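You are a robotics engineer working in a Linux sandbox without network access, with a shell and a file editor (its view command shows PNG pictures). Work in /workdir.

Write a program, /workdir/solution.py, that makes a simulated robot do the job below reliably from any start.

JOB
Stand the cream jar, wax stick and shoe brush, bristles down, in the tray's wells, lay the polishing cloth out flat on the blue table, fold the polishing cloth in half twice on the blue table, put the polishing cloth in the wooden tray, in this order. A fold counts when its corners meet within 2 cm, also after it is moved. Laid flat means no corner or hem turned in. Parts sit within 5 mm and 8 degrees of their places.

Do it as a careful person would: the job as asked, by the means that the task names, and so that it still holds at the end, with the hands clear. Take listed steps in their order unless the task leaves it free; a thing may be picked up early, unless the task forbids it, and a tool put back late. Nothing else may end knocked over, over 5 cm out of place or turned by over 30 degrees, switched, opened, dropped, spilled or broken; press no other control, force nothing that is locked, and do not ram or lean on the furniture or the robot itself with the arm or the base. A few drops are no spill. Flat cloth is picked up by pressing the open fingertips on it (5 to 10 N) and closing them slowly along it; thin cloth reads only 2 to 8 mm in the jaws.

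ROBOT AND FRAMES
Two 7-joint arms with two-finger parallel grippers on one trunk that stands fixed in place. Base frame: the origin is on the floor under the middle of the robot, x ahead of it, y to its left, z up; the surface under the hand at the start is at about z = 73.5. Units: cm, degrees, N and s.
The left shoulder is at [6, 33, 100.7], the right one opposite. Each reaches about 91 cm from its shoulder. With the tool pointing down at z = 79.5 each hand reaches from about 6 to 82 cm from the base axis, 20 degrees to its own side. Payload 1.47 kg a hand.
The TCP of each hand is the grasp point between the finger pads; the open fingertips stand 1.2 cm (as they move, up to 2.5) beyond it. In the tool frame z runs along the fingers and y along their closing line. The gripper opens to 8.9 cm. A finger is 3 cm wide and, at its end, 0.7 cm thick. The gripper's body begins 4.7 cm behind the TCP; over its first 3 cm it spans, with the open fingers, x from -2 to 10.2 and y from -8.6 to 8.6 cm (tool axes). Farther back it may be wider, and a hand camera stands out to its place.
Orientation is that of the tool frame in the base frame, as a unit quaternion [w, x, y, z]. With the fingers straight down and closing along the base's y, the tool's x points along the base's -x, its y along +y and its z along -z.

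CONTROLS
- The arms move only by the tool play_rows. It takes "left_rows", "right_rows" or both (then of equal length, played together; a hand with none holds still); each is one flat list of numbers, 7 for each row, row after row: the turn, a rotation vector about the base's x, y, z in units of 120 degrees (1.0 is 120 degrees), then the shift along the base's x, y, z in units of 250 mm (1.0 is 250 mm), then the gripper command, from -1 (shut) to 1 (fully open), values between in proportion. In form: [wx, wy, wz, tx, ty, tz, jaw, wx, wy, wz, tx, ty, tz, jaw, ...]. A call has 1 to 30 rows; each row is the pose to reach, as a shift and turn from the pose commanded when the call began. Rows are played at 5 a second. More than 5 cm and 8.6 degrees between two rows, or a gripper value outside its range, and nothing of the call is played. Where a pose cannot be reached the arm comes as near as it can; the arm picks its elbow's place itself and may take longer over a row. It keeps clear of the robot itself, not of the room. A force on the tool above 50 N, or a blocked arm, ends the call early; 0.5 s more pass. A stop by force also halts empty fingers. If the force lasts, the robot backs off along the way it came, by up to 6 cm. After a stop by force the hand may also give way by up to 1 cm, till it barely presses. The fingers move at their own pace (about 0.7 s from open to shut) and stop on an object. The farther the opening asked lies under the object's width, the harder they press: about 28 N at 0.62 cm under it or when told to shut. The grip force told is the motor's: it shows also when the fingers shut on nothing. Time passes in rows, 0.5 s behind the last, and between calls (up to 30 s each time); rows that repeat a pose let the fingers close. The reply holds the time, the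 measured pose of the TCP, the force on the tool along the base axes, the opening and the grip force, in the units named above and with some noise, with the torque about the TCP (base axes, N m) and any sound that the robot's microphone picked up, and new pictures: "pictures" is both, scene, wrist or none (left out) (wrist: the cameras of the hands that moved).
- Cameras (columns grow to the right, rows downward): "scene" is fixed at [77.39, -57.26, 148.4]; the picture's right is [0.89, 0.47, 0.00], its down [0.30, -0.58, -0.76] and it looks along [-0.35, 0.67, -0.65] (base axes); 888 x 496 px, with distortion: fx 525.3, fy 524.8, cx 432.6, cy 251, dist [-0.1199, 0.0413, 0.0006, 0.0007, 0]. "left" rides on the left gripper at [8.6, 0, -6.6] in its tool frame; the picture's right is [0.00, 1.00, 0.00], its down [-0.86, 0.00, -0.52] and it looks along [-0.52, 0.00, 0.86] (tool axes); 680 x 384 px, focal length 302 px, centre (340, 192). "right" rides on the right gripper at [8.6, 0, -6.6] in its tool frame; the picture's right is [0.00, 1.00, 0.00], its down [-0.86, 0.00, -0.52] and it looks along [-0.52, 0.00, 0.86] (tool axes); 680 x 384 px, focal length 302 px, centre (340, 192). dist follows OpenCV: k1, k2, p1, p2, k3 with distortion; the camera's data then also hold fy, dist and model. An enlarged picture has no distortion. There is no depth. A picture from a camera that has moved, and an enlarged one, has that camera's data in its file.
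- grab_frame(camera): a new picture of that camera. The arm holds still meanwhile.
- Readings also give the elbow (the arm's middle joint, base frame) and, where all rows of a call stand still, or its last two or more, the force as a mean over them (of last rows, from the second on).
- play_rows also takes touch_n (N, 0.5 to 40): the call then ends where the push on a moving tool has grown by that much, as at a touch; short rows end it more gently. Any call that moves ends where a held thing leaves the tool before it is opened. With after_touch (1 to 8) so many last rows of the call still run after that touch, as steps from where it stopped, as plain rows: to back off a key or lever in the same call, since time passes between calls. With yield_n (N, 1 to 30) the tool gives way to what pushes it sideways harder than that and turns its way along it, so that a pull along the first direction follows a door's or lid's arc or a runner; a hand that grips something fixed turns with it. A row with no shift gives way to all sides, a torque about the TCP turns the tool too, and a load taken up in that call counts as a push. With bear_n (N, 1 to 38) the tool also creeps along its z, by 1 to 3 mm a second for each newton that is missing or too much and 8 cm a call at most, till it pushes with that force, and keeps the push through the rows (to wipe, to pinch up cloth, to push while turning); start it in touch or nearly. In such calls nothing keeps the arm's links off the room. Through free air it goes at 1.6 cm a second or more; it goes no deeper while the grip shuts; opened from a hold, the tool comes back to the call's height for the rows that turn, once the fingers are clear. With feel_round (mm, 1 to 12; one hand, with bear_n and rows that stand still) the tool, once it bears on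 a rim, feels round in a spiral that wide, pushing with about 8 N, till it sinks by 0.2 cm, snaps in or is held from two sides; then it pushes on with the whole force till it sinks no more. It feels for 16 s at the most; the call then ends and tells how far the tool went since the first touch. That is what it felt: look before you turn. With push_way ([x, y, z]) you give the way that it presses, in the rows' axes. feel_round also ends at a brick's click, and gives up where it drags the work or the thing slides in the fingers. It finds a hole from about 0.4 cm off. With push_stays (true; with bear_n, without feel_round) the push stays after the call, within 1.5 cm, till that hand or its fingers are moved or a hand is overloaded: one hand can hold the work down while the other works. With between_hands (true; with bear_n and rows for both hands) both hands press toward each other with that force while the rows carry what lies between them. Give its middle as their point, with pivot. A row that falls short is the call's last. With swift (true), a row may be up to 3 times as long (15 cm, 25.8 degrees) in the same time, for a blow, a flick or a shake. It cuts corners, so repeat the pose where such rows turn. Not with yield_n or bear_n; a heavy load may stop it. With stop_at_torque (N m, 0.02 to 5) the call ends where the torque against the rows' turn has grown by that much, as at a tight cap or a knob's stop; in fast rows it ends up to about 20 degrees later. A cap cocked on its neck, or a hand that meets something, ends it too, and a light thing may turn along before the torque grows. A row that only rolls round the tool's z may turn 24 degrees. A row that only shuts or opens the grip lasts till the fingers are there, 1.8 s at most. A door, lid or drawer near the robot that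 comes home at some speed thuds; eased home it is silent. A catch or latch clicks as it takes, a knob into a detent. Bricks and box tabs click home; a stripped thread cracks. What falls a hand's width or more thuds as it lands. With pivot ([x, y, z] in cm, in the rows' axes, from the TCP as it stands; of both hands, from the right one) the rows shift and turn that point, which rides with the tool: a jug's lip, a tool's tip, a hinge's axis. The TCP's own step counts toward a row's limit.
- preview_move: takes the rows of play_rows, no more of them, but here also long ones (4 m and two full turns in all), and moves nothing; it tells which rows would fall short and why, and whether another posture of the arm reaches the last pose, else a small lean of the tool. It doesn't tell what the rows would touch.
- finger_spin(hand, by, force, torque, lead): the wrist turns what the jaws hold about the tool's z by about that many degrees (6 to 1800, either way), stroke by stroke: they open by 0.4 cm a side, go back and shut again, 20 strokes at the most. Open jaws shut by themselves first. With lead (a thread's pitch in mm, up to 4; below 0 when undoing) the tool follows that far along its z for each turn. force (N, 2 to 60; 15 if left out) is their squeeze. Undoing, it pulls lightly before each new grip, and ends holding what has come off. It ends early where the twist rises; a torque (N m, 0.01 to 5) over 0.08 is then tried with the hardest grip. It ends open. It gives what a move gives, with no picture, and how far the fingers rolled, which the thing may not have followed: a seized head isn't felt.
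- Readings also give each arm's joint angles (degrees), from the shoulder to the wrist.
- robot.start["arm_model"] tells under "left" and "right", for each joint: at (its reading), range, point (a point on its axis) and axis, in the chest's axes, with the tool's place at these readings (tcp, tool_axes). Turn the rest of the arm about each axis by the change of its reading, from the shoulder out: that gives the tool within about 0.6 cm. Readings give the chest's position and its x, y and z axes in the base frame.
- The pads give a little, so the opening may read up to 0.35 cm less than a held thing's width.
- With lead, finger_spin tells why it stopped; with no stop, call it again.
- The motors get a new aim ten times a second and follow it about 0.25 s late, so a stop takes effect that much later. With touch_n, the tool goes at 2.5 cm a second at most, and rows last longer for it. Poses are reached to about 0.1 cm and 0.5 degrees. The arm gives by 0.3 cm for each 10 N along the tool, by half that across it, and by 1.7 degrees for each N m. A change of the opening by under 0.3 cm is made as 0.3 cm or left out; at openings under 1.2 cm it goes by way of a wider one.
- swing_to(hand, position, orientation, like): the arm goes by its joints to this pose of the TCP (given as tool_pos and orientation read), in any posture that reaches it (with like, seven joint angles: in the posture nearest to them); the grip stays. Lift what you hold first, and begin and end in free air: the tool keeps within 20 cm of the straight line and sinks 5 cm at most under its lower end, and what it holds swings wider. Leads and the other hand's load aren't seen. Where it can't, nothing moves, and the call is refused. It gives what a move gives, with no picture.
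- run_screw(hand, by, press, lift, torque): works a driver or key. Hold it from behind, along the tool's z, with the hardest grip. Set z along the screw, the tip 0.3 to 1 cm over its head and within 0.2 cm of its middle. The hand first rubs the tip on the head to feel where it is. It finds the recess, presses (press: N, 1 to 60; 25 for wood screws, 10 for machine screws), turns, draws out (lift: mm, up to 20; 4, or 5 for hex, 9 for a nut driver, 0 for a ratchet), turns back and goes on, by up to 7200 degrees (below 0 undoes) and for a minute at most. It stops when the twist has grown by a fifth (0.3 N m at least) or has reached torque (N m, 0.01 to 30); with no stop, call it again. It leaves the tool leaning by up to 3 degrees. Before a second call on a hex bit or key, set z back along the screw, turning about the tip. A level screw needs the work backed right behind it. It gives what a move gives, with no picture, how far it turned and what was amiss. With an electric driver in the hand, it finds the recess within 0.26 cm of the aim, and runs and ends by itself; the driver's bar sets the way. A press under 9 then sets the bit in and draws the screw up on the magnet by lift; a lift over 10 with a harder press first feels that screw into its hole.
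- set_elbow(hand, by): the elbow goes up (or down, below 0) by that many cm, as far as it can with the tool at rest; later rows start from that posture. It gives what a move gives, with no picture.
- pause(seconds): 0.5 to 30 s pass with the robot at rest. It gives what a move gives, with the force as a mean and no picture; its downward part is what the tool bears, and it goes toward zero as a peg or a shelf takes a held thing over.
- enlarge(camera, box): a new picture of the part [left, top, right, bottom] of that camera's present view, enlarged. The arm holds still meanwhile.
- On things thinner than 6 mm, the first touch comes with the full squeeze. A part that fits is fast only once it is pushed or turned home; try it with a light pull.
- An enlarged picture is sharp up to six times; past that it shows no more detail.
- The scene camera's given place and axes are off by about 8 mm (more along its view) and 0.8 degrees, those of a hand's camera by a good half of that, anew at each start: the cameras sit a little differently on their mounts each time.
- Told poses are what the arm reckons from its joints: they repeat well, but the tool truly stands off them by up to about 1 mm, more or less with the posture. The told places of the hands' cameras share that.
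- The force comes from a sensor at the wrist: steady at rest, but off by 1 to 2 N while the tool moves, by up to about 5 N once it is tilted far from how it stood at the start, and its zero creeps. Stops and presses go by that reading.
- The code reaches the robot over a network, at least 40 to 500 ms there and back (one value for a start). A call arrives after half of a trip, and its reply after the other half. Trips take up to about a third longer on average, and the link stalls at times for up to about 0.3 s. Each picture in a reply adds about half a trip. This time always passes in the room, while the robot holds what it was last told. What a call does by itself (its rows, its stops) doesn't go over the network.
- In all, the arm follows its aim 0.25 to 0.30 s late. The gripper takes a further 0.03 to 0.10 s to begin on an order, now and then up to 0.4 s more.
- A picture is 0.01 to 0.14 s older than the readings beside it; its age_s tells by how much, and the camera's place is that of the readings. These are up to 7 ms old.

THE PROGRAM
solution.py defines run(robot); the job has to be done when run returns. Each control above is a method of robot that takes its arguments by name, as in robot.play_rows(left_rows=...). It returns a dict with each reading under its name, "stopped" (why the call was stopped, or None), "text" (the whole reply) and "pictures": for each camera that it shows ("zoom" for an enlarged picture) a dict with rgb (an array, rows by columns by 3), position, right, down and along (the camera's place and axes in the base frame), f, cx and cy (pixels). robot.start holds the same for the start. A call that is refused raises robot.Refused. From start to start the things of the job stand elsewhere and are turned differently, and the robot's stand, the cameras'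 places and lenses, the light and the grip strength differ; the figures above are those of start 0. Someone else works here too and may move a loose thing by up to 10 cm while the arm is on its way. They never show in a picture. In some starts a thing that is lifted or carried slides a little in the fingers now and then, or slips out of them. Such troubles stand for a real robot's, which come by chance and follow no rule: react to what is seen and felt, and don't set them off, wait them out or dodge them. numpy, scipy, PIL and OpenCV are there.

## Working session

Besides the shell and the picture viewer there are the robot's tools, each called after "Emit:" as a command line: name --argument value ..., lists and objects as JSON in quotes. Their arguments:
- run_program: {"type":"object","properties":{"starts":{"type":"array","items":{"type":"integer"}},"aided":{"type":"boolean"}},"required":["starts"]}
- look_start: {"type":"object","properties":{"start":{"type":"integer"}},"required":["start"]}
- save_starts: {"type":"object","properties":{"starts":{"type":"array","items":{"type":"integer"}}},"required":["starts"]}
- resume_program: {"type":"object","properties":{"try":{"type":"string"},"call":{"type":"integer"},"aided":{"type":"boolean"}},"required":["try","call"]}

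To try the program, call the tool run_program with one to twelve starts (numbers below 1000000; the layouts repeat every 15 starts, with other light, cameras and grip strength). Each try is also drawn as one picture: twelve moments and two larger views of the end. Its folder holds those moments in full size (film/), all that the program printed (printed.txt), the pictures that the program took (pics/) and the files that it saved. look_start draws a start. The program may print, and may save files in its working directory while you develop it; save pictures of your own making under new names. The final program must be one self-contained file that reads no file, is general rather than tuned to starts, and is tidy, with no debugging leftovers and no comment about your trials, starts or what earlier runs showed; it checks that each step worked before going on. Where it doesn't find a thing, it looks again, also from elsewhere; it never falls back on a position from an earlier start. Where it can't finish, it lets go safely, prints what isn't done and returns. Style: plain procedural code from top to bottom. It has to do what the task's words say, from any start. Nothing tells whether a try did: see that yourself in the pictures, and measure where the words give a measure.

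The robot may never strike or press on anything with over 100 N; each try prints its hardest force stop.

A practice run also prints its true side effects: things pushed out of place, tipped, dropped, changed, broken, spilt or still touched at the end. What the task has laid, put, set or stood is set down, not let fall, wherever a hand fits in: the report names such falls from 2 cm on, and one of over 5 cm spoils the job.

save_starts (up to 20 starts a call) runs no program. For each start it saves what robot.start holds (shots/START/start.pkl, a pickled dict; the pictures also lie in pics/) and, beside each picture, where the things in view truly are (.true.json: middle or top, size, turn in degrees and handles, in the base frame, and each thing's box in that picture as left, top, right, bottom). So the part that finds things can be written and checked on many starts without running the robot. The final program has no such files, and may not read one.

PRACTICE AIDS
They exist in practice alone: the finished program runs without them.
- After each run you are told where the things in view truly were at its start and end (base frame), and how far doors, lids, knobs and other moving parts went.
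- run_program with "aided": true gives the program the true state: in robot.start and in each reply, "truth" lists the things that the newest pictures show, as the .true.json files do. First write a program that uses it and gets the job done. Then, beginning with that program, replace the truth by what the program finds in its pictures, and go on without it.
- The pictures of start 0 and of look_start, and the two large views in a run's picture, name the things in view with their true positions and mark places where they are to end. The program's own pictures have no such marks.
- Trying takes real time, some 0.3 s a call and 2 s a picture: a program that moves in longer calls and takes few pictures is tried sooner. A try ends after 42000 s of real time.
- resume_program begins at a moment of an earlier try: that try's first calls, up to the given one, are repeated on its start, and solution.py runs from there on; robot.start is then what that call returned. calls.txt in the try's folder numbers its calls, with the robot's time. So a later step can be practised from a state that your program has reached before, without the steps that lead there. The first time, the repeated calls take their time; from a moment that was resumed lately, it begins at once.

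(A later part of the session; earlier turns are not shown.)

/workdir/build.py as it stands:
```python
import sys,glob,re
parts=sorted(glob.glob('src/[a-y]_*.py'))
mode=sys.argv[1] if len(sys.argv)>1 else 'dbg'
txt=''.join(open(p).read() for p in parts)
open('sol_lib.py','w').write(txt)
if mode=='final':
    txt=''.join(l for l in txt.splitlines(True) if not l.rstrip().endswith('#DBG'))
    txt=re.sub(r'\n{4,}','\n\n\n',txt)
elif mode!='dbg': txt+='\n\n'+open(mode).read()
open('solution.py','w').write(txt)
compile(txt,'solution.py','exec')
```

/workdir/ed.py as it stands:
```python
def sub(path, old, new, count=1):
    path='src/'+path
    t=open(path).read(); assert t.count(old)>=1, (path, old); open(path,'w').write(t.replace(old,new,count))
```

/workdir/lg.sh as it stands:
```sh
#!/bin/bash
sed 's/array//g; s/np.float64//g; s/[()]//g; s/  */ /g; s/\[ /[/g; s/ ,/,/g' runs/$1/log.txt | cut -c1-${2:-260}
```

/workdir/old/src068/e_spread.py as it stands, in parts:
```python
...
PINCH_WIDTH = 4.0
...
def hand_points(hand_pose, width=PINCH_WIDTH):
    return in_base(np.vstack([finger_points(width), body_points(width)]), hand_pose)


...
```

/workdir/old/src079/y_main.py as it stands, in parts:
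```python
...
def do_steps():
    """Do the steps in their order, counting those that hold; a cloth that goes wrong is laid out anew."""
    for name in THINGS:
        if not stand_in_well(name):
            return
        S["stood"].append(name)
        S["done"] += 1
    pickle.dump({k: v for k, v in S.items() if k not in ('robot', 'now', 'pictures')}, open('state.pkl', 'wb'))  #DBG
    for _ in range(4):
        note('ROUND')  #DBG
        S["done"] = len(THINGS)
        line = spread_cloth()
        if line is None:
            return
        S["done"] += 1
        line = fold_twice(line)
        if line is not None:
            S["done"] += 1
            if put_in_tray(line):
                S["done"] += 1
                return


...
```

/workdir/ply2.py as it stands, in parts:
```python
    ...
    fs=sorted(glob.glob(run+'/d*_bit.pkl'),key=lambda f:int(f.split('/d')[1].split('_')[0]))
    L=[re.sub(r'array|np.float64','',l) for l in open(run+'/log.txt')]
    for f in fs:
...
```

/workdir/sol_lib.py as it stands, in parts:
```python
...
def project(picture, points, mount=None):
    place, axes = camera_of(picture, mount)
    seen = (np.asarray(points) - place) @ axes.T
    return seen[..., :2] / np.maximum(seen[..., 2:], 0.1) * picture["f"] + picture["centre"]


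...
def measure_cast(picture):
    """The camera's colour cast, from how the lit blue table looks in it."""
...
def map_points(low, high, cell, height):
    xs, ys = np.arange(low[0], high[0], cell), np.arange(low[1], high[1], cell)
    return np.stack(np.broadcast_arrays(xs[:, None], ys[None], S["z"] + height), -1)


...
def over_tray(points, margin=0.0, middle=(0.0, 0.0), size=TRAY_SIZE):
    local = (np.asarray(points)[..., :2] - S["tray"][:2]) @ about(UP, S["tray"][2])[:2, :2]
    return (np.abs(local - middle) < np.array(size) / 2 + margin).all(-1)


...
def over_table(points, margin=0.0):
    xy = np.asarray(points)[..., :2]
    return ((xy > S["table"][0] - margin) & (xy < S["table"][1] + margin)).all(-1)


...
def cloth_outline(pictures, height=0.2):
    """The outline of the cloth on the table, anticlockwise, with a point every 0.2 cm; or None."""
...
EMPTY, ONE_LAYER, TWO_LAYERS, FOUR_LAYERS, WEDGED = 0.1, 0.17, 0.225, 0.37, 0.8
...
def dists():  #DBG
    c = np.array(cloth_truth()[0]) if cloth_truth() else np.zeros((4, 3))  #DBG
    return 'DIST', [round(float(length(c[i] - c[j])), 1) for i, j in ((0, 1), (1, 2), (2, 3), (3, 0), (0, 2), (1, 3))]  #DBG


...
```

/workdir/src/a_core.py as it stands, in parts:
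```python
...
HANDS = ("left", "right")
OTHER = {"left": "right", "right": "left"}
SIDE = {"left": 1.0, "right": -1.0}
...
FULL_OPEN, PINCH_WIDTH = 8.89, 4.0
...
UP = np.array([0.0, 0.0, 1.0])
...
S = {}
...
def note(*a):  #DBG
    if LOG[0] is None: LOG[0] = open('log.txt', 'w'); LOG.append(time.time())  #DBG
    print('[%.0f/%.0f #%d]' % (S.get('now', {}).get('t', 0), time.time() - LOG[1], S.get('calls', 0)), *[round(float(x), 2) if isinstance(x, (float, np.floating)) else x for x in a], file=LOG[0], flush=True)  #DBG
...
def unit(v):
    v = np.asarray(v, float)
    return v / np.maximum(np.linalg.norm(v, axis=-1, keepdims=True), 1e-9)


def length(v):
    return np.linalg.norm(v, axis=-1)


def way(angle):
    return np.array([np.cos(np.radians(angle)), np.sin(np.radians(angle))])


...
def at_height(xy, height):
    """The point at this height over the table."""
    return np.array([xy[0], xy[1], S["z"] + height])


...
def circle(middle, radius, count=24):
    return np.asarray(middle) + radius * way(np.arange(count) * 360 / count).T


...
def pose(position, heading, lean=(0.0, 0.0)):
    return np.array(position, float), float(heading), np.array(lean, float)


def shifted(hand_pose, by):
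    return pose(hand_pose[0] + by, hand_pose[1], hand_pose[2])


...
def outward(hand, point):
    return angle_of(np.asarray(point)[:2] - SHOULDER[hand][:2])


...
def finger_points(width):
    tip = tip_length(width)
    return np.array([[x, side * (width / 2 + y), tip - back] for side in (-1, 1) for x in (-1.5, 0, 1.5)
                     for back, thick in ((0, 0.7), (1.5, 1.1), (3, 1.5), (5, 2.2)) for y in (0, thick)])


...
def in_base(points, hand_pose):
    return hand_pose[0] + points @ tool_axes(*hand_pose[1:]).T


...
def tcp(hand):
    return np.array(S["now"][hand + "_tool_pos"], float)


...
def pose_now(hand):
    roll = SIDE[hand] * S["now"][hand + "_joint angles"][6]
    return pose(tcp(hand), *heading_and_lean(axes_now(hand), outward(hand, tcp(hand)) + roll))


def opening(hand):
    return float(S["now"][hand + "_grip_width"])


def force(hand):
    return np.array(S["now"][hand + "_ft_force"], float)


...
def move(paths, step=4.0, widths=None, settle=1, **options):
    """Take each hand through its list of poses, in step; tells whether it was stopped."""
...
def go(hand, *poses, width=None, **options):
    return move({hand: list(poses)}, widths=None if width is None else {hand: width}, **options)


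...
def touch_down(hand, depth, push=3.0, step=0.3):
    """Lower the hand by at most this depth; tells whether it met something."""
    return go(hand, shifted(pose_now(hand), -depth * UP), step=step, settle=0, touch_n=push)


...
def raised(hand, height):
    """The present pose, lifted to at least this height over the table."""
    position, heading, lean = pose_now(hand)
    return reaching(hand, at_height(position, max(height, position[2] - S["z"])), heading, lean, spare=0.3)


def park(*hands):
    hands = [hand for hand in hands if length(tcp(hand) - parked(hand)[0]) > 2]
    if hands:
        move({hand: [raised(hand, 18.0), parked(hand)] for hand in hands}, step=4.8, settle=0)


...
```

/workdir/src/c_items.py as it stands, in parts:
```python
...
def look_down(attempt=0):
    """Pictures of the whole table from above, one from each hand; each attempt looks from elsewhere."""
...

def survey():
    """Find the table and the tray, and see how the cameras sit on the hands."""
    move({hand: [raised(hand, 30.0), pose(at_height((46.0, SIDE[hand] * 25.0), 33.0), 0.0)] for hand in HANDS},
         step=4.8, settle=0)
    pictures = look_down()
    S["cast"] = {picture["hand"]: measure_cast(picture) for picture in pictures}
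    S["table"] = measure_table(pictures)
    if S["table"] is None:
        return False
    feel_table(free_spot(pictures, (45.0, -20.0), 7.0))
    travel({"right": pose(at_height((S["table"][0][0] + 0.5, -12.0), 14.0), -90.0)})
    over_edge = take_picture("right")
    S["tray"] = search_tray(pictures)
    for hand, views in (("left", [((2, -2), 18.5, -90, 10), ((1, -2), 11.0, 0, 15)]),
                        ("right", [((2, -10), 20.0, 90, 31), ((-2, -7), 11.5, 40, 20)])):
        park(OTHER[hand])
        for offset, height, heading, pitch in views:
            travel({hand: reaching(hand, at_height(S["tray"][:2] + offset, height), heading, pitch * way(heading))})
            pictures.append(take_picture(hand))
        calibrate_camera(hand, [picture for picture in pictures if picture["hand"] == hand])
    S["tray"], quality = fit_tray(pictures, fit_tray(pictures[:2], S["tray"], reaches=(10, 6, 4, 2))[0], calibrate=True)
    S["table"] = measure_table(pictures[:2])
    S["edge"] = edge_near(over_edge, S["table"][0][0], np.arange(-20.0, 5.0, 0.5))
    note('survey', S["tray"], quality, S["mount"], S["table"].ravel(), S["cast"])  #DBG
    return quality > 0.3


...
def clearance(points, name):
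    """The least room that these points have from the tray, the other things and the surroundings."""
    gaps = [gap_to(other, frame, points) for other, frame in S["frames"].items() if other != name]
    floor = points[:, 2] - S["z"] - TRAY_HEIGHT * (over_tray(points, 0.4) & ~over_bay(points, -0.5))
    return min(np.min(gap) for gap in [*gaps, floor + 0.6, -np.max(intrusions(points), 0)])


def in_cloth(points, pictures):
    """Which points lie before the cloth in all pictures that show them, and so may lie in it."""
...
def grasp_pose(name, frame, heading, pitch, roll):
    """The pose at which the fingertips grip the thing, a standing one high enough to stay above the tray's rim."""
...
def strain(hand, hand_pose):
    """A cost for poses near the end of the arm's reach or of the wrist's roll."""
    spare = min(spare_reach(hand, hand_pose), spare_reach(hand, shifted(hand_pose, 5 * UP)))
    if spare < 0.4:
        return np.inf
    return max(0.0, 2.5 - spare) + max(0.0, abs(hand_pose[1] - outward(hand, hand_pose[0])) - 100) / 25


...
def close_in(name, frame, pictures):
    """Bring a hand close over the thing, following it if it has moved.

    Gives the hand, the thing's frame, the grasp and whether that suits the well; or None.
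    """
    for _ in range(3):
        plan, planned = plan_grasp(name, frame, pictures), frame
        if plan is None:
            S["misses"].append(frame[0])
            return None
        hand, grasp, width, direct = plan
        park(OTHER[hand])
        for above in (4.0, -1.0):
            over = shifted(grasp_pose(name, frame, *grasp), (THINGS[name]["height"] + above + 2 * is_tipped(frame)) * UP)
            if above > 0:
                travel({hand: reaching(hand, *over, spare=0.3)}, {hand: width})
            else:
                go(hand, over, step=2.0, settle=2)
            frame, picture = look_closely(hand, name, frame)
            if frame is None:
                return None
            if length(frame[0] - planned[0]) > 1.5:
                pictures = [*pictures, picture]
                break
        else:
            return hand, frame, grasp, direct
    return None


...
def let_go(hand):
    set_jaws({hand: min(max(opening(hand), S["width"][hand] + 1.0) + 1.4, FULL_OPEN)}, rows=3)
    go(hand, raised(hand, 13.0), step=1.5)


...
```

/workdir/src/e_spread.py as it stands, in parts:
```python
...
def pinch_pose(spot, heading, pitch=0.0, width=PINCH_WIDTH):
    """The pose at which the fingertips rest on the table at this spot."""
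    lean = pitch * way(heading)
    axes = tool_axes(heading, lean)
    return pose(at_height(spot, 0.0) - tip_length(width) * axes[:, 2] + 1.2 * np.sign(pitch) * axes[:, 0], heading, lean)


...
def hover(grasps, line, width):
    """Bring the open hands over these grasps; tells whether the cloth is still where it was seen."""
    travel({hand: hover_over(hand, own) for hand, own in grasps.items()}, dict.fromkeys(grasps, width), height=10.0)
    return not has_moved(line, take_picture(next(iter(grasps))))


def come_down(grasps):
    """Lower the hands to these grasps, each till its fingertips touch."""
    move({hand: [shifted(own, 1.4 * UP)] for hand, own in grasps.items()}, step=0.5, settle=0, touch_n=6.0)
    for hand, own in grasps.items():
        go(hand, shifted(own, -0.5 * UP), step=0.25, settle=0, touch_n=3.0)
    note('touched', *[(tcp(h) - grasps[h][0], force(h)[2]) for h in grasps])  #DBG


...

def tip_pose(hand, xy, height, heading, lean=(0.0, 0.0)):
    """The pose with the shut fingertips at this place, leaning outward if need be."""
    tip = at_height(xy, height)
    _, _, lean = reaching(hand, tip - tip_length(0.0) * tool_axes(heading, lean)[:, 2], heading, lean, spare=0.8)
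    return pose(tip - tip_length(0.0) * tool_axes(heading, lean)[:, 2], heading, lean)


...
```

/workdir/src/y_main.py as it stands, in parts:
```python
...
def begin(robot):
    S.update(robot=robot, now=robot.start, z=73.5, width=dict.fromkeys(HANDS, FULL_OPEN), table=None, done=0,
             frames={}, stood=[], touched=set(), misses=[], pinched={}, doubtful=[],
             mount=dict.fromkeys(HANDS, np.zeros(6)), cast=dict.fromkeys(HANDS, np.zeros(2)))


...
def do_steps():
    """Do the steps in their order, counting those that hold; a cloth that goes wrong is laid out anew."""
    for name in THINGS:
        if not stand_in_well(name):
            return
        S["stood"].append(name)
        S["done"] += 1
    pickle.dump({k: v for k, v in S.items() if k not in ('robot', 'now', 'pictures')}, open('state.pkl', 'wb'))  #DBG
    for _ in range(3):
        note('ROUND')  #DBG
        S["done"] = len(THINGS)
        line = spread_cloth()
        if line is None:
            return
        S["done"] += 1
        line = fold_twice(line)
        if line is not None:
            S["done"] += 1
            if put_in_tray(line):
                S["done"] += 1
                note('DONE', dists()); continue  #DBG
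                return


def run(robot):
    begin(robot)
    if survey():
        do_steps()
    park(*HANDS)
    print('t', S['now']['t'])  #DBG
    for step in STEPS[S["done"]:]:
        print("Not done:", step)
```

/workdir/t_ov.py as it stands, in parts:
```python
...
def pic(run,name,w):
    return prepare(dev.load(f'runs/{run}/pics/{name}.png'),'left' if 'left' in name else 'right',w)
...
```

```bash
cd /workdir && python3 -c "
import cv2,numpy as np
a=[cv2.imread('runs/080_start36/pics/'+n) for n in ('054_left.png','055_right.png')]
cv2.imwrite('tmp/a.png',np.vstack([cv2.resize(x,None,fx=1.5,fy=1.5) for x in a]))
"; sed 's/np.float64//g; s/array//g' runs/080_start36/log.txt | cut -c1-200 | head -90
```

```text
[16/0 #6] table z 73.44 [ 0.2  0.1 -0.2]
[20/6 #8] search_tray 0.72 [51.5 20.   0. ]
[43/28 #18] edge 34.05 50 50
[43/28 #18] survey [51.88 20.01  0.17] 0.93 {'left': ([-0.04,  0.06, -0.03, -0.34, -0.04, -0.11]), 'right': ([-0.09,  0.34, -0.4 , -0.67,  0.44,  0.13])} [ 35.  -31.4  84.2  33. ] {'left': ([-0.02, -0
[47/31 #19] unwind right [68.7, -13.8, -49.0, 122.9, -30.9, 39.8, 37.1] [-0.3, -9.4, 15.6, 124.0, -9.1, 35.6, 21.8]
[50/36 #21] tray [51.88 20.01  0.24] 0.93
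[50/36 #21] search cream jar (([77.65, 26.71, 75.44]), 0, 0, 0.91) (([70.54, 15.8 , 75.44]), 0, 0, 0.38)
[50/36 #21] search wax stick (([66.33, -8.05, 76.34]), 0, 0, 0.5)
[50/39 #21] search shoe brush (([70.53, 18.25, 75.19]), 0, 0, 0.9) (([70.61, 18.41, 75.19]), 0, 0, 0.84) (([70.33, 34.06, 75.19]), 0, 0, 0.22)
[50/41 #21] plan cream jar ((1.1543068380948003), ('left', ((-60.0), 10, 0), 6.800000000000001, np.True_))
[59/49 #24] close cream jar [77.65 26.64 75.44] 0.0 0.97 [77.8, 26.6, 75.5] 10.0
[61/52 #26] close cream jar [77.63 26.6  75.44] 0.0 0.98 [77.8, 26.6, 75.5] 10.0
[67/57 #28] gripped 4.35 25.1 [-0.5 -0.2  0.3]
[67/59 #29] hold [-0.03  0.06  0.  ] 0.71 [77.55 26.63 75.44] [77.7, 26.6, 75.5] 0
[67/59 #29] carry at 4.8
[72/65 #32] tray [51.85 19.97  0.22] 0.76
[76/72 #34] lower [0. 0.] -0.03 [-0.3  0.   0.3] [0.0, -0.04, 0.03] 4.35
[80/76 #37] in well cream jar [ 0.   -0.07  0.  ] 0.9 [61.7, 16.9, 76.1] 0
[85/82 #40] tray [51.87 20.    0.18] 0.84
[85/82 #40] search wax stick (([66.33, -8.05, 76.34]), 0, 0, 0.5)
[85/84 #40] search shoe brush (([70.53, 18.26, 75.19]), 0, 0, 0.89) (([70.59, 18.36, 75.19]), 0, 0, 0.84) (([70.07, 33.95, 75.19]), 0, 0, 0.24)
[85/109 #40] plan wax stick ((12.808641975308642), ('right', ((30.0), 10, 0), 4.6, np.True_))
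[113/130 #43] close wax stick [66.23 -7.97 76.34] 0.0 0.62 [66.6, -8.1, 76.5] -152.0
[115/132 #45] close wax stick [66.17 -8.03 76.34] 0.0 0.55 [66.6, -8.1, 76.5] -152.0
[115/132 #45] search wax stick
[126/222 #47] gripped 2.24 24.5 [ 0.  -0.7  2.4]
[126/225 #48] hold [0.16 0.09 0.  ] 0.36 [66.36 -8.   76.34] [66.7, -7.8, 76.4] 3
[126/225 #48] carry at 10.8
[132/275 #51] tray [51.86 19.92  0.13] 0.78
[135/299 #53] lower [0. 0.] 2.36 [-0.4  1.8  0.8] [0.0, 0.04, 0.0] 2.24
[138/329 #56] lower [0.25 0.  ] 2.32 [-0.1  0.3  0.7] [0.01, 0.03, 0.01] 2.24
[142/358 #59] lower [0.13 0.22] 2.13 [-0.7  1.3  1.1] [-0.02, 0.03, 0.0] 2.24
[145/391 #62] lower [-0.12  0.22] 2.19 [-0.4  0.9  0.7] [-0.03, -0.02, 0.0] 2.24
[148/426 #65] lower [-0.25  0.  ] 2.23 [-0.2  0.3  0.6] [-0.07, -0.01, 0.01] 2.24
[151/461 #68] lower [-0.13 -0.22] 2.11 [ 0.  -0.2  0. ] [0.02, 0.01, 0.0] 2.24
[155/497 #71] lower [ 0.13 -0.22] 1.97 [0.1 0.2 0.4] [-0.04, 0.04, 0.02] 2.2
[156/506 #72] carry at 3.8
[170/594 #80] tray [51.93 20.03  0.28] 0.87
[170/594 #80] search wax stick
[170/595 #80] search shoe brush (([70.67, 18.47, 75.19]), 0, 0, 0.78) (([70.6 , 18.26, 75.19]), 0, 0, 0.78) (([ 64.89, -34.04,  75.19]), 0, 0, 0.38) (([69.76, 34.24, 75.19]), 0, 0, 0.31)
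[174/600 #83] tray [51.91 19.97  0.23] 0.78
[174/600 #83] search wax stick
[174/602 #83] search shoe brush (([70.58, 18.17, 75.19]), 0, 0, 0.82) (([70.57, 18.48, 75.19]), 0, 0, 0.77) (([ 81.33, -31.69,  75.19]), 0, 0, 0.34) (([69.79, 34.3 , 75.19]), 0, 0, 0.22)
[178/606 #86] tray [51.87 20.06  0.28] 0.89
[178/607 #86] search wax stick
[178/609 #86] search shoe brush (([70.26, 18.33, 75.19]), 0, 0, 0.4) (([70.32, 15.44, 75.19]), 0, 0, 0.31) (([60.98,  7.99, 75.19]), 0, 0, 0.26) (([48.49, 38.58, 75.19]), 0, 0, 0.25)
[184/614 #89] tray [51.9  20.    0.08] 0.86
[184/614 #89] search wax stick
[184/616 #89] search shoe brush (([70.54, 18.28, 75.19]), 0, 0, 0.9) (([70.58, 18.41, 75.19]), 0, 0, 0.85) (([61.  ,  8.02, 75.19]), 0, 0, 0.28) (([70.32, 34.11, 75.19]), 0, 0, 0.23)
[187/620 #92] tray [51.93 20.05  0.26] 0.88
[187/620 #92] search wax stick
[187/621 #92] search shoe brush (([70.69, 18.51, 75.19]), 0, 0, 0.83) (([70.58, 18.24, 75.19]), 0, 0, 0.8) (([ 65.09, -33.92,  75.19]), 0, 0, 0.36) (([69.85, 34.15, 75.19]), 0, 0, 0.23)
[191/626 #95] tray [51.91 19.96  0.15] 0.71
[191/626 #95] search wax stick
[191/627 #95] search shoe brush (([70.59, 18.17, 75.19]), 0, 0, 0.82) (([70.55, 18.44, 75.19]), 0, 0, 0.79) (([ 81.57, -31.71,  75.19]), 0, 0, 0.36) (([70.1 , 34.23, 75.19]), 0, 0, 0.27)
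[195/632 #98] tray [51.88 20.07  0.29] 0.88
[195/633 #98] search wax stick
[195/635 #98] search shoe brush (([70.25, 18.31, 75.19]), 0, 0, 0.32) (([48.55, 38.6 , 75.19]), 0, 0, 0.28) (([70.35, 15.48, 75.19]), 0, 0, 0.26)
[200/639 #101] tray [51.9  19.99  0.11] 0.87
[200/640 #101] search wax stick
[200/641 #101] search shoe brush (([70.53, 18.28, 75.19]), 0, 0, 0.9) (([70.61, 18.42, 75.19]), 0, 0, 0.84) (([61.41,  8.83, 75.19]), 0, 0, 0.26) (([70.22, 33.93, 75.19]), 0, 0, 0.22)
[204/645 #104] tray [51.94 20.05  0.28] 0.89
[204/645 #104] search wax stick
[204/647 #104] search shoe brush (([70.67, 18.47, 75.19]), 0, 0, 0.84) (([70.58, 18.28, 75.19]), 0, 0, 0.79) (([ 65.04, -33.85,  75.19]), 0, 0, 0.42) (([74.81, 36.03, 75.19]), 0, 0, 0.26)
```

View /workdir/tmp/a.png

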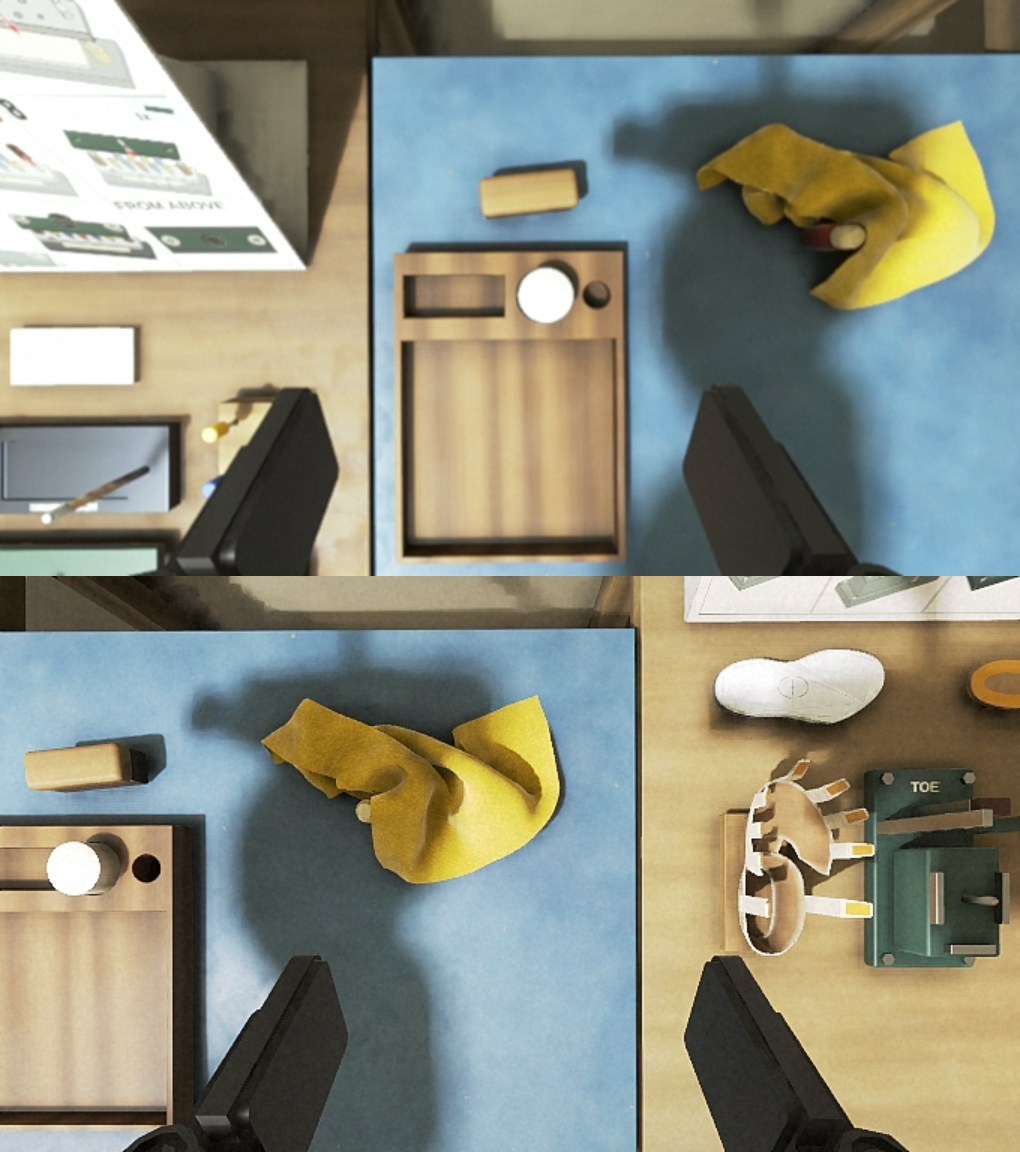

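```bash
cd /workdir && ./lg.sh 080_start33 170 | head -40; ls runs/080_start33/pics | head -30; ls runs/080_start33; ls runs | grep -E "start(6|21|3|18|33|8|23)$" | tr '\n' ' '
```

```text
[18/0 #7] table z 73.46 [0.3 0.1 0.1]
[22/7 #9] search_tray 0.48 [52.25 10.25 0. ]
[46/29 #19] edge 33.98 50 50
[46/29 #19] survey [51.93 10.01 0.22] 0.96 {'left': [-0.19, -0.28, -0.82, 0.48, -0.41, -0.03], 'right': [-0.06, 0.31, -0.34, -0.11, 0.41, 0.07]} [34.2 -41.8 84.2 23. ] {'
[49/34 #22] tray [51.95 10.01 0.22] 0.98
[49/35 #22] search cream jar [71.95, -20.07, 75.46], 0, 0, 0.82 [71.96, -20.23, 75.46], 0, 0, 0.8 [69.89, -41.54, 75.46], 0, 0, 0.31 [38.71, 21.08, 75.46], 0, 0, 0.27
[49/35 #22] search wax stick [52.44, -11.03, 76.36], 0, 0, 0.91
[49/37 #22] search shoe brush [75.68, -3.3, 75.21], 0, 0, 1.0 [75.7, -3.23, 75.21], 0, 0, 0.99 [70.24, 24.42, 75.21], 0, 0, 0.22 [75.35, 24.15, 75.21], 0, 0, 0.2
[49/42 #22] plan cream jar 5.3125, 'right', 30.0, 0, 0, 6.800000000000001, np.True_
[60/51 #25] close cream jar [71.87 -20.25 75.46] 0.0 0.88 [71.9, -20.2, 75.5] 167.0
[62/53 #27] close cream jar [71.88 -20.27 75.46] 0.0 0.91 [71.9, -20.2, 75.5] 167.0
[67/81 #29] gripped 4.28 26.3 [-0.5 -0.5 -0.1]
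[67/83 #30] hold [-0. -0. 0.] 0.96 [71.91 -20.33 75.46] [71.9, -20.3, 75.5] 0
[67/83 #30] carry at 10.8
[72/98 #32] !! right hand out of reach, approached as far as the arm can: row 9 row 9: joint 1 at its end 1 is at the shoulder; short by 0.3 cm and 1.0 degrees
[73/99 #33] !! right hand out of reach, approached as far as the arm can: row 1 row 1: joint 1 at its end 1 is at the shoulder; short by 2.6 cm and 5.0 degrees
[74/100 #34] !! right hand out of reach, approached as far as the arm can: row 1 row 1: joint 1 at its end 1 is at the shoulder; short by 2.4 cm and 5.0 degrees
[75/101 #35] !! right hand out of reach, approached as far as the arm can: row 1 row 1: joint 1 at its end 1 is at the shoulder; short by 2.3 cm and 5.0 degrees
[75/101 #35] carry at 5.8
[90/118 #41] unwind right [116.9, -59.3, -57.9, 126.5, -76.5, 85.1, 73.9] [48.4, -10.8, -30.5, 123.8, -23.1, 37.6, 31.5]
[92/122 #43] tray [51.96 10.03 0.19] 0.89
[92/127 #43] search cream jar [44.75, -11.68, 75.46], 0, 0, 0.97 [44.76, -11.66, 75.66], 90, 74, 0.43 [44.68, -11.35, 75.66], 90, 2, 0.39 [45.41, -9.02, 75.46], 0, 0, 0.3
[92/127 #43] search wax stick [52.44, -11.04, 76.36], 0, 0, 0.52
[92/131 #43] search shoe brush [75.79, -3.26, 75.21], 0, 0, 0.96 [75.75, -3.29, 75.21], 0, 0, 0.95 [69.05, 24.92, 75.21], 0, 0, 0.29 [75.06, 26.76, 75.21], 0, 0, 0.27
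[92/131 #43] plan cream jar 0.0, 'left', 0.0, 0, 0, 6.800000000000001, np.True_
[104/141 #46] close cream jar [44.68 -11.66 75.46] 0.0 0.88 [44.7, -11.7, 75.5] -133.0
[106/144 #48] close cream jar [44.72 -11.67 75.46] 0.0 0.88 [44.7, -11.7, 75.5] -133.0
[112/150 #50] gripped 4.28 26.9 [0.2 -0.1 0.1]
[112/151 #51] hold [-0.03 0. 0. ] 0.76 [44.69 -11.71 75.46] [44.7, -11.7, 75.5] 0
[112/151 #51] carry at 3.8
[117/159 #54] tray [51.94 10.02 0.18] 0.79
[122/166 #56] lower [0. 0.] 0.0 [0.1 -0.1 0. ] [0.01, 0.04, 0.01] 4.28
[126/170 #59] in well cream jar [0. 0.01 0. ] 0.81 [61.7, 7.0, 76.1] 0
[131/175 #62] tray [51.94 9.99 0.28] 0.88
[131/175 #62] search wax stick [52.4, -11.09, 76.36], 0, 0, 0.9
[131/177 #62] search shoe brush [75.65, -3.33, 75.21], 0, 0, 1.0 [75.71, -3.24, 75.21], 0, 0, 1.0 [70.34, 24.39, 75.21], 0, 0, 0.28 [76.88, 26.36, 75.21], 0, 0, 0.25
[131/177 #62] plan wax stick 0.0, 'left', 0.0, 0, 0, 4.6, np.True_
[139/184 #65] close wax stick [52.43 -10.97 76.36] 0.0 1.0 [52.4, -11.0, 76.4] 103.0
[141/186 #67] close wax stick [52.39 -10.96 76.36] 0.0 0.98 [52.4, -11.0, 76.4] 103.0
[147/192 #69] gripped 2.12 23.6 [-0.1 -0.2 -0.1]
000_left.json
000_left.png
000_right.json
000_right.png
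000_scene.json
000_scene.png
005_left.json
005_left.png
006_right.json
006_right.png
013_right.json
013_right.png
017_left.json
017_left.png
020_left.json
020_left.png
024_right.json
024_right.png
026_right.json
026_right.png
029_left.json
029_left.png
030_right.json
030_right.png
034_right.json
034_right.png
036_right.json
036_right.png
040_right.json
040_right.png
calls.txt
d1007_flat.pkl
d100_spread.pkl
d1042_see.pkl
d120_spread.pkl
d140_spread.pkl
d161_spread.pkl
d180_spread.pkl
d200_wipe.pkl
d212_spread.pkl
d232_flat.pkl
d267_see.pkl
d271_spread.pkl
d287_spread.pkl
d307_spread.pkl
d327_spread.pkl
d364_spread.pkl
d384_spread.pkl
d403_spread.pkl
d423_spread.pkl
d442_spread.pkl
d462_wipe.pkl
d474_spread.pkl
d494_spread.pkl
d513_spread.pkl
d533_spread.pkl
d553_spread.pkl
d572_flat.pkl
d607_see.pkl
d611_spread.pkl
d627_spread.pkl
d647_spread.pkl
d667_spread.pkl
d687_spread.pkl
d707_spread.pkl
d727_spread.pkl
d747_spread.pkl
d767_spread.pkl
d787_spread.pkl
d807_spread.pkl
d827_spread.pkl
d846_spread.pkl
d866_spread.pkl
d886_spread.pkl
d905_spread.pkl
d925_spread.pkl
d944_spread.pkl
d965_wipe.pkl
d968_spread.pkl
d987_spread.pkl
film
film.png
log.txt
pics
printed.txt
solution.py
state.pkl
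005_start3 005_start6 005_start8 007_start3 007_start6 008_start18 008_start21 008_start8 009_start3 009_start8 010_start8 011_start8 012_start8 013_start8 014_start8 015_start8 016_start3 016_start8 018_start3 018_start8 020_start3 020_start8 062_start18 062_start21 062_start23 063_start18 064_start18 065_start18 066_start18 067_start18 068_start18 069_start6 071_start18 072_start18 073_start18 074_start18 075_start18 076_start18 077_start18 078_start18 079_start18 080_start33 081_start33 
```

```bash
cd /workdir && cp -r src old/src082 && python3 - <<'E'
from ed import sub
sub('c_items.py','''        hand, grasp, width, direct = plan
        park(OTHER[hand])
''','''        hand, grasp, width, direct = plan
        fingers = in_base(finger_points(width), grasp_pose(name, frame, *grasp))
        note('crowded', in_cloth(fingers, pictures).mean())  #DBG
        if in_cloth(fingers, pictures).mean() > 0.1 + 0.2 * S["drawn"]:
            draw_cloth_away(pictures)
            return None
        park(OTHER[hand])
''')
sub('y_main.py','''done=0,
             frames={}''','''done=0,
             drawn=0, frames={}''')
sub('y_main.py','''                note('DONE', dists()); continue  #DBG
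''','''                note('DONE', dists())  #DBG
''')
sub('y_main.py','''    for _ in range(3):
        note('ROUND')''','''    for _ in range(4):
        note('ROUND')''')
sub('e_spread.py','''def tip_pose(''','''def draw_cloth_away(pictures):
    """Press the open fingertips on the crumpled cloth and slide it away from the things that it crowds."""
    S["drawn"] += 1
    line, feet = cloth_outline(pictures, 1.0), np.array([frame[0][:2] for frame in S["frames"].values()])
    if line is None:
        return

    def depth(points):
        return np.array([cv2.pointPolygonTest(np.float32(line), point, True) for point in points.tolist()])

    def crowding(shift):
        astray = ~over_table(line + shift, -1.0) | over_tray(line + shift, 1.0)
        return sum(depth(feet - share * shift).max() for share in (0.25, 0.5, 0.75, 1.0)) + 40 * astray.mean()

    shift = np.append(min(circle((0, 0), 7.0), key=crowding), 0.0)
    spots = map_points(line.min(0), line.max(0), 0.5, 0.0).reshape(-1, 3)[:, :2]
    spot = spots[np.argmax(np.minimum(depth(spots), cdist(spots, feet).min(1) - 4.0))]
    presses = [(hand, pinch_pose(spot, outward(hand, spot) + turn, pitch))
               for hand, turn, pitch in product(HANDS, range(-90, 91, 30), (0, 10, 20))]
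    hand, press = min(presses, key=lambda own: strain(*own) + strain(own[0], shifted(own[1], shift))
                      + length(own[1][2]) / 10 + abs(unit(shift)[:2] @ way(own[1][1] + 90.0))
                      + 9.0 * (clearance(hand_points(own[1]), None) < 0.4) - SIDE[own[0]] * spot[1] / 20)
    note('draw away', hand, press, shift)  #DBG
    park(OTHER[hand])
    if hover({hand: press}, line, PINCH_WIDTH):
        come_down({hand: press})
        start = shifted(pose_now(hand), -0.2 * UP)
        go(hand, start, shifted(start, shift), step=0.5, touch_n=20.0)
        note('drawn', force(hand))  #DBG
        go(hand, raised(hand, 10.0), step=1.5, settle=0)


def tip_pose(''')
E
python3 build.py; ls runs/080_start33/pics | head -40 | tail -12; cat > t_dw.py <<'E'
from t_ov import *
import sys
def test(run,a,b,tray,mount,table,feet):
    S.update(z=73.45,tray=np.array(tray),table=np.array(table),cast=dict.fromkeys(HANDS,np.zeros(2)),mount={k:np.array(v) for k,v in mount.items()},drawn=0,frames={n:(np.array([*f,73.45]),np.eye(3)) for n,f in feet.items()})
    P=[pic(run,a,8.89),pic(run,b,8.89)]
    S['cast']={p['hand']:measure_cast(p) for p in P}
    L.park=lambda *a:None
    got={}
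    def hv(g,line,w): got.update(g=g,line=line); return False
    L.hover=hv
    t=time.time(); draw_cloth_away(P); print(time.time()-t)
    p=P[0]; im=cv2.resize(p['rgb'][:,:,::-1],None,fx=1.5,fy=1.5)
    for v in project(p,np.c_[got['line'],np.full(len(got['line']),74.4)]): cv2.circle(im,tuple((v*1.5).astype(int)),1,(0,0,255),-1)
    for v in project(p,in_base(finger_points(4)[[0,8,16,24,32,40]],list(got['g'].values())[0])): cv2.circle(im,tuple((v*1.5).astype(int)),3,(255,0,0),-1)
    return im
a=test('080_start36','054_left','055_right',[51.88,20,0.2],{'left':[-0.04,0.06,-0.03,-0.34,-0.04,-0.11],'right':[-0.09,0.34,-0.4,-0.67,0.44,0.13]},[[35,-31.4],[84.2,33]],{'wax stick':(66.3,-8.05),'shoe brush':(70.5,18.2),'cream jar':(61.7,17)})
b=test('080_start33','029_left','030_right',[51.93,10,0.2],{'left':[-0.19,-0.28,-0.82,0.48,-0.41,-0.03],'right':[-0.06,0.31,-0.34,-0.11,0.41,0.07]},[[34.2,-41.8],[84.2,23]],{'wax stick':(52.4,-11),'shoe brush':(75.7,-3.3),'cream jar':(71.9,-20.1)})
cv2.imwrite('tmp/a.png',np.vstack([a,b]))
E
python3 t_dw.py
```

```text
040_right.json
040_right.png
057_left.json
057_left.png
058_right.json
058_right.png
062_left.json
062_left.png
064_left.json
064_left.png
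069_left.json
069_left.png
   draw away right (array([ 68.71, -17.6 ,  75.84]), -46.20217295514938, array([ 0., -0.])) [ 3.5  -6.06  0.  ]
0.14719510078430176
   draw away right (array([ 65.2 , -25.8 ,  75.84]), 6.934348901269696, array([0., 0.])) [-6.76 -1.81  0.  ]
0.12288761138916016
```

View /workdir/tmp/a.png

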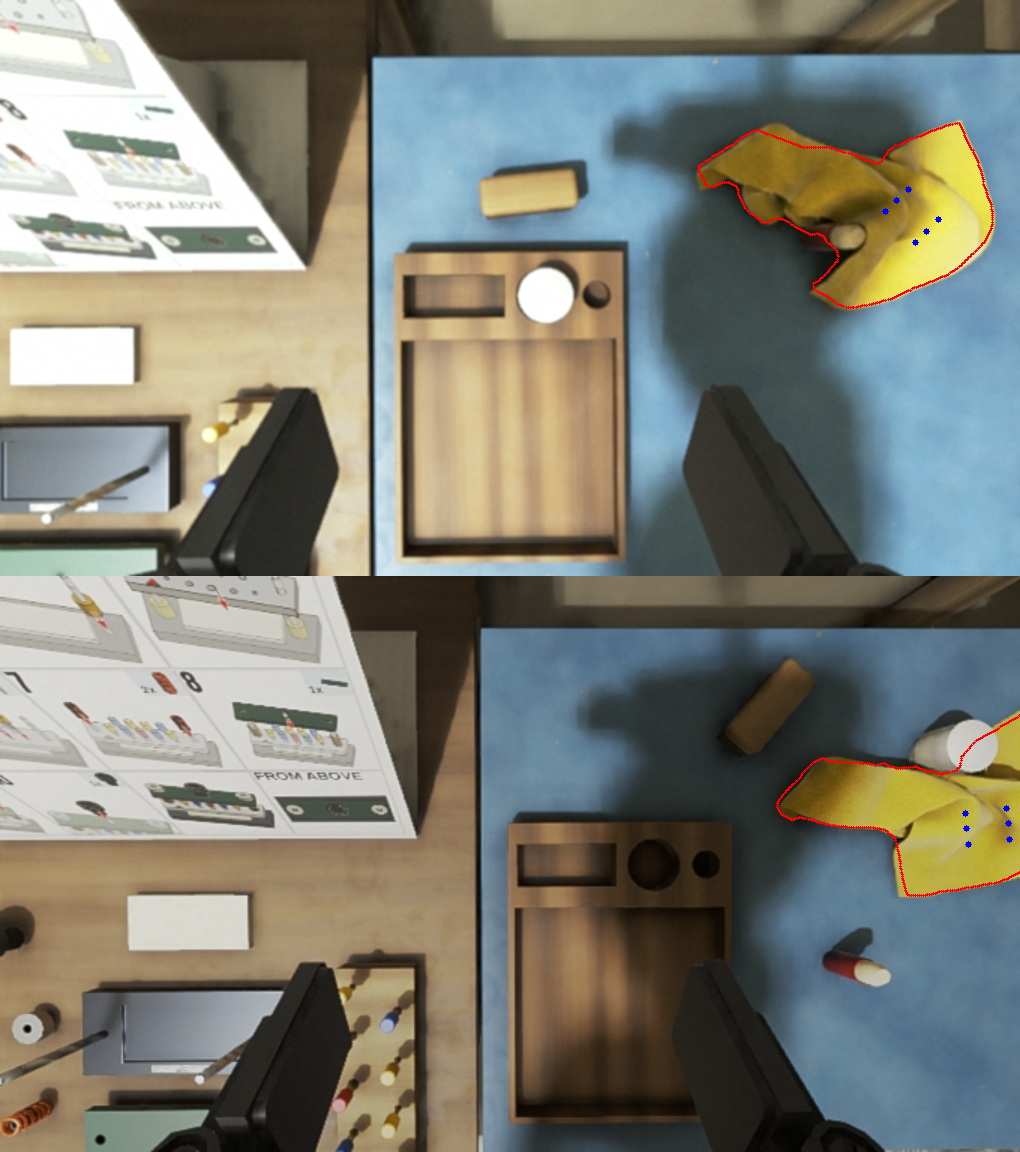

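```bash
cd /workdir && python3 - <<'E'
from ed import sub
sub('c_items.py','''def survey():
    """Find the table and the tray, and see how the cameras sit on the hands."""
    move({hand: [raised(hand, 30.0), pose(at_height((46.0, SIDE[hand] * 25.0), 33.0), 0.0)] for hand in HANDS},
         step=4.8, settle=0)
    pictures = look_down()
''','''def survey(attempt):
    """Find the table and the tray, and see how the cameras sit on the hands; tells whether that worked."""
    S["mount"] = dict.fromkeys(HANDS, np.zeros(6))
    move({hand: [raised(hand, 30.0), pose(at_height((46.0, SIDE[hand] * 25.0), 33.0), 0.0)] for hand in HANDS},
         step=4.8, settle=0)
    pictures = look_down(attempt)
''')
sub('y_main.py','''    S.update(robot=robot, now=robot.start, z=73.5, width=dict.fromkeys(HANDS, FULL_OPEN), table=None, done=0,
             drawn=0, frames={}, stood=[], touched=set(), misses=[], pinched={}, doubtful=[],
             mount=dict.fromkeys(HANDS, np.zeros(6)), cast=dict.fromkeys(HANDS, np.zeros(2)))
''','''    S.update(robot=robot, now=robot.start, z=73.5, width=dict.fromkeys(HANDS, FULL_OPEN), table=None, done=0,
             drawn=0, frames={}, stood=[], touched=set(), misses=[], pinched={}, doubtful=[])
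''')
sub('y_main.py','''def run(robot):
    begin(robot)
    if survey():
        do_steps()
    park(*HANDS)
''','''def set_down_what_is_held():
    for hand in HANDS:
        if S["now"][hand + "_grip_force"] > 5.0 and opening(hand) > EMPTY:
            touch_down(hand, tcp(hand)[2] - S["z"], step=0.5)
            let_go(hand)


def run(robot):
    begin(robot)
    try:
        if any(survey(attempt) for attempt in range(3)):
            do_steps()
    except robot.Refused as refusal:
        print("A call was refused:", refusal)
        set_down_what_is_held()
    park(*HANDS)
''')
E
python3 build.py
```

```text
(no output)
```

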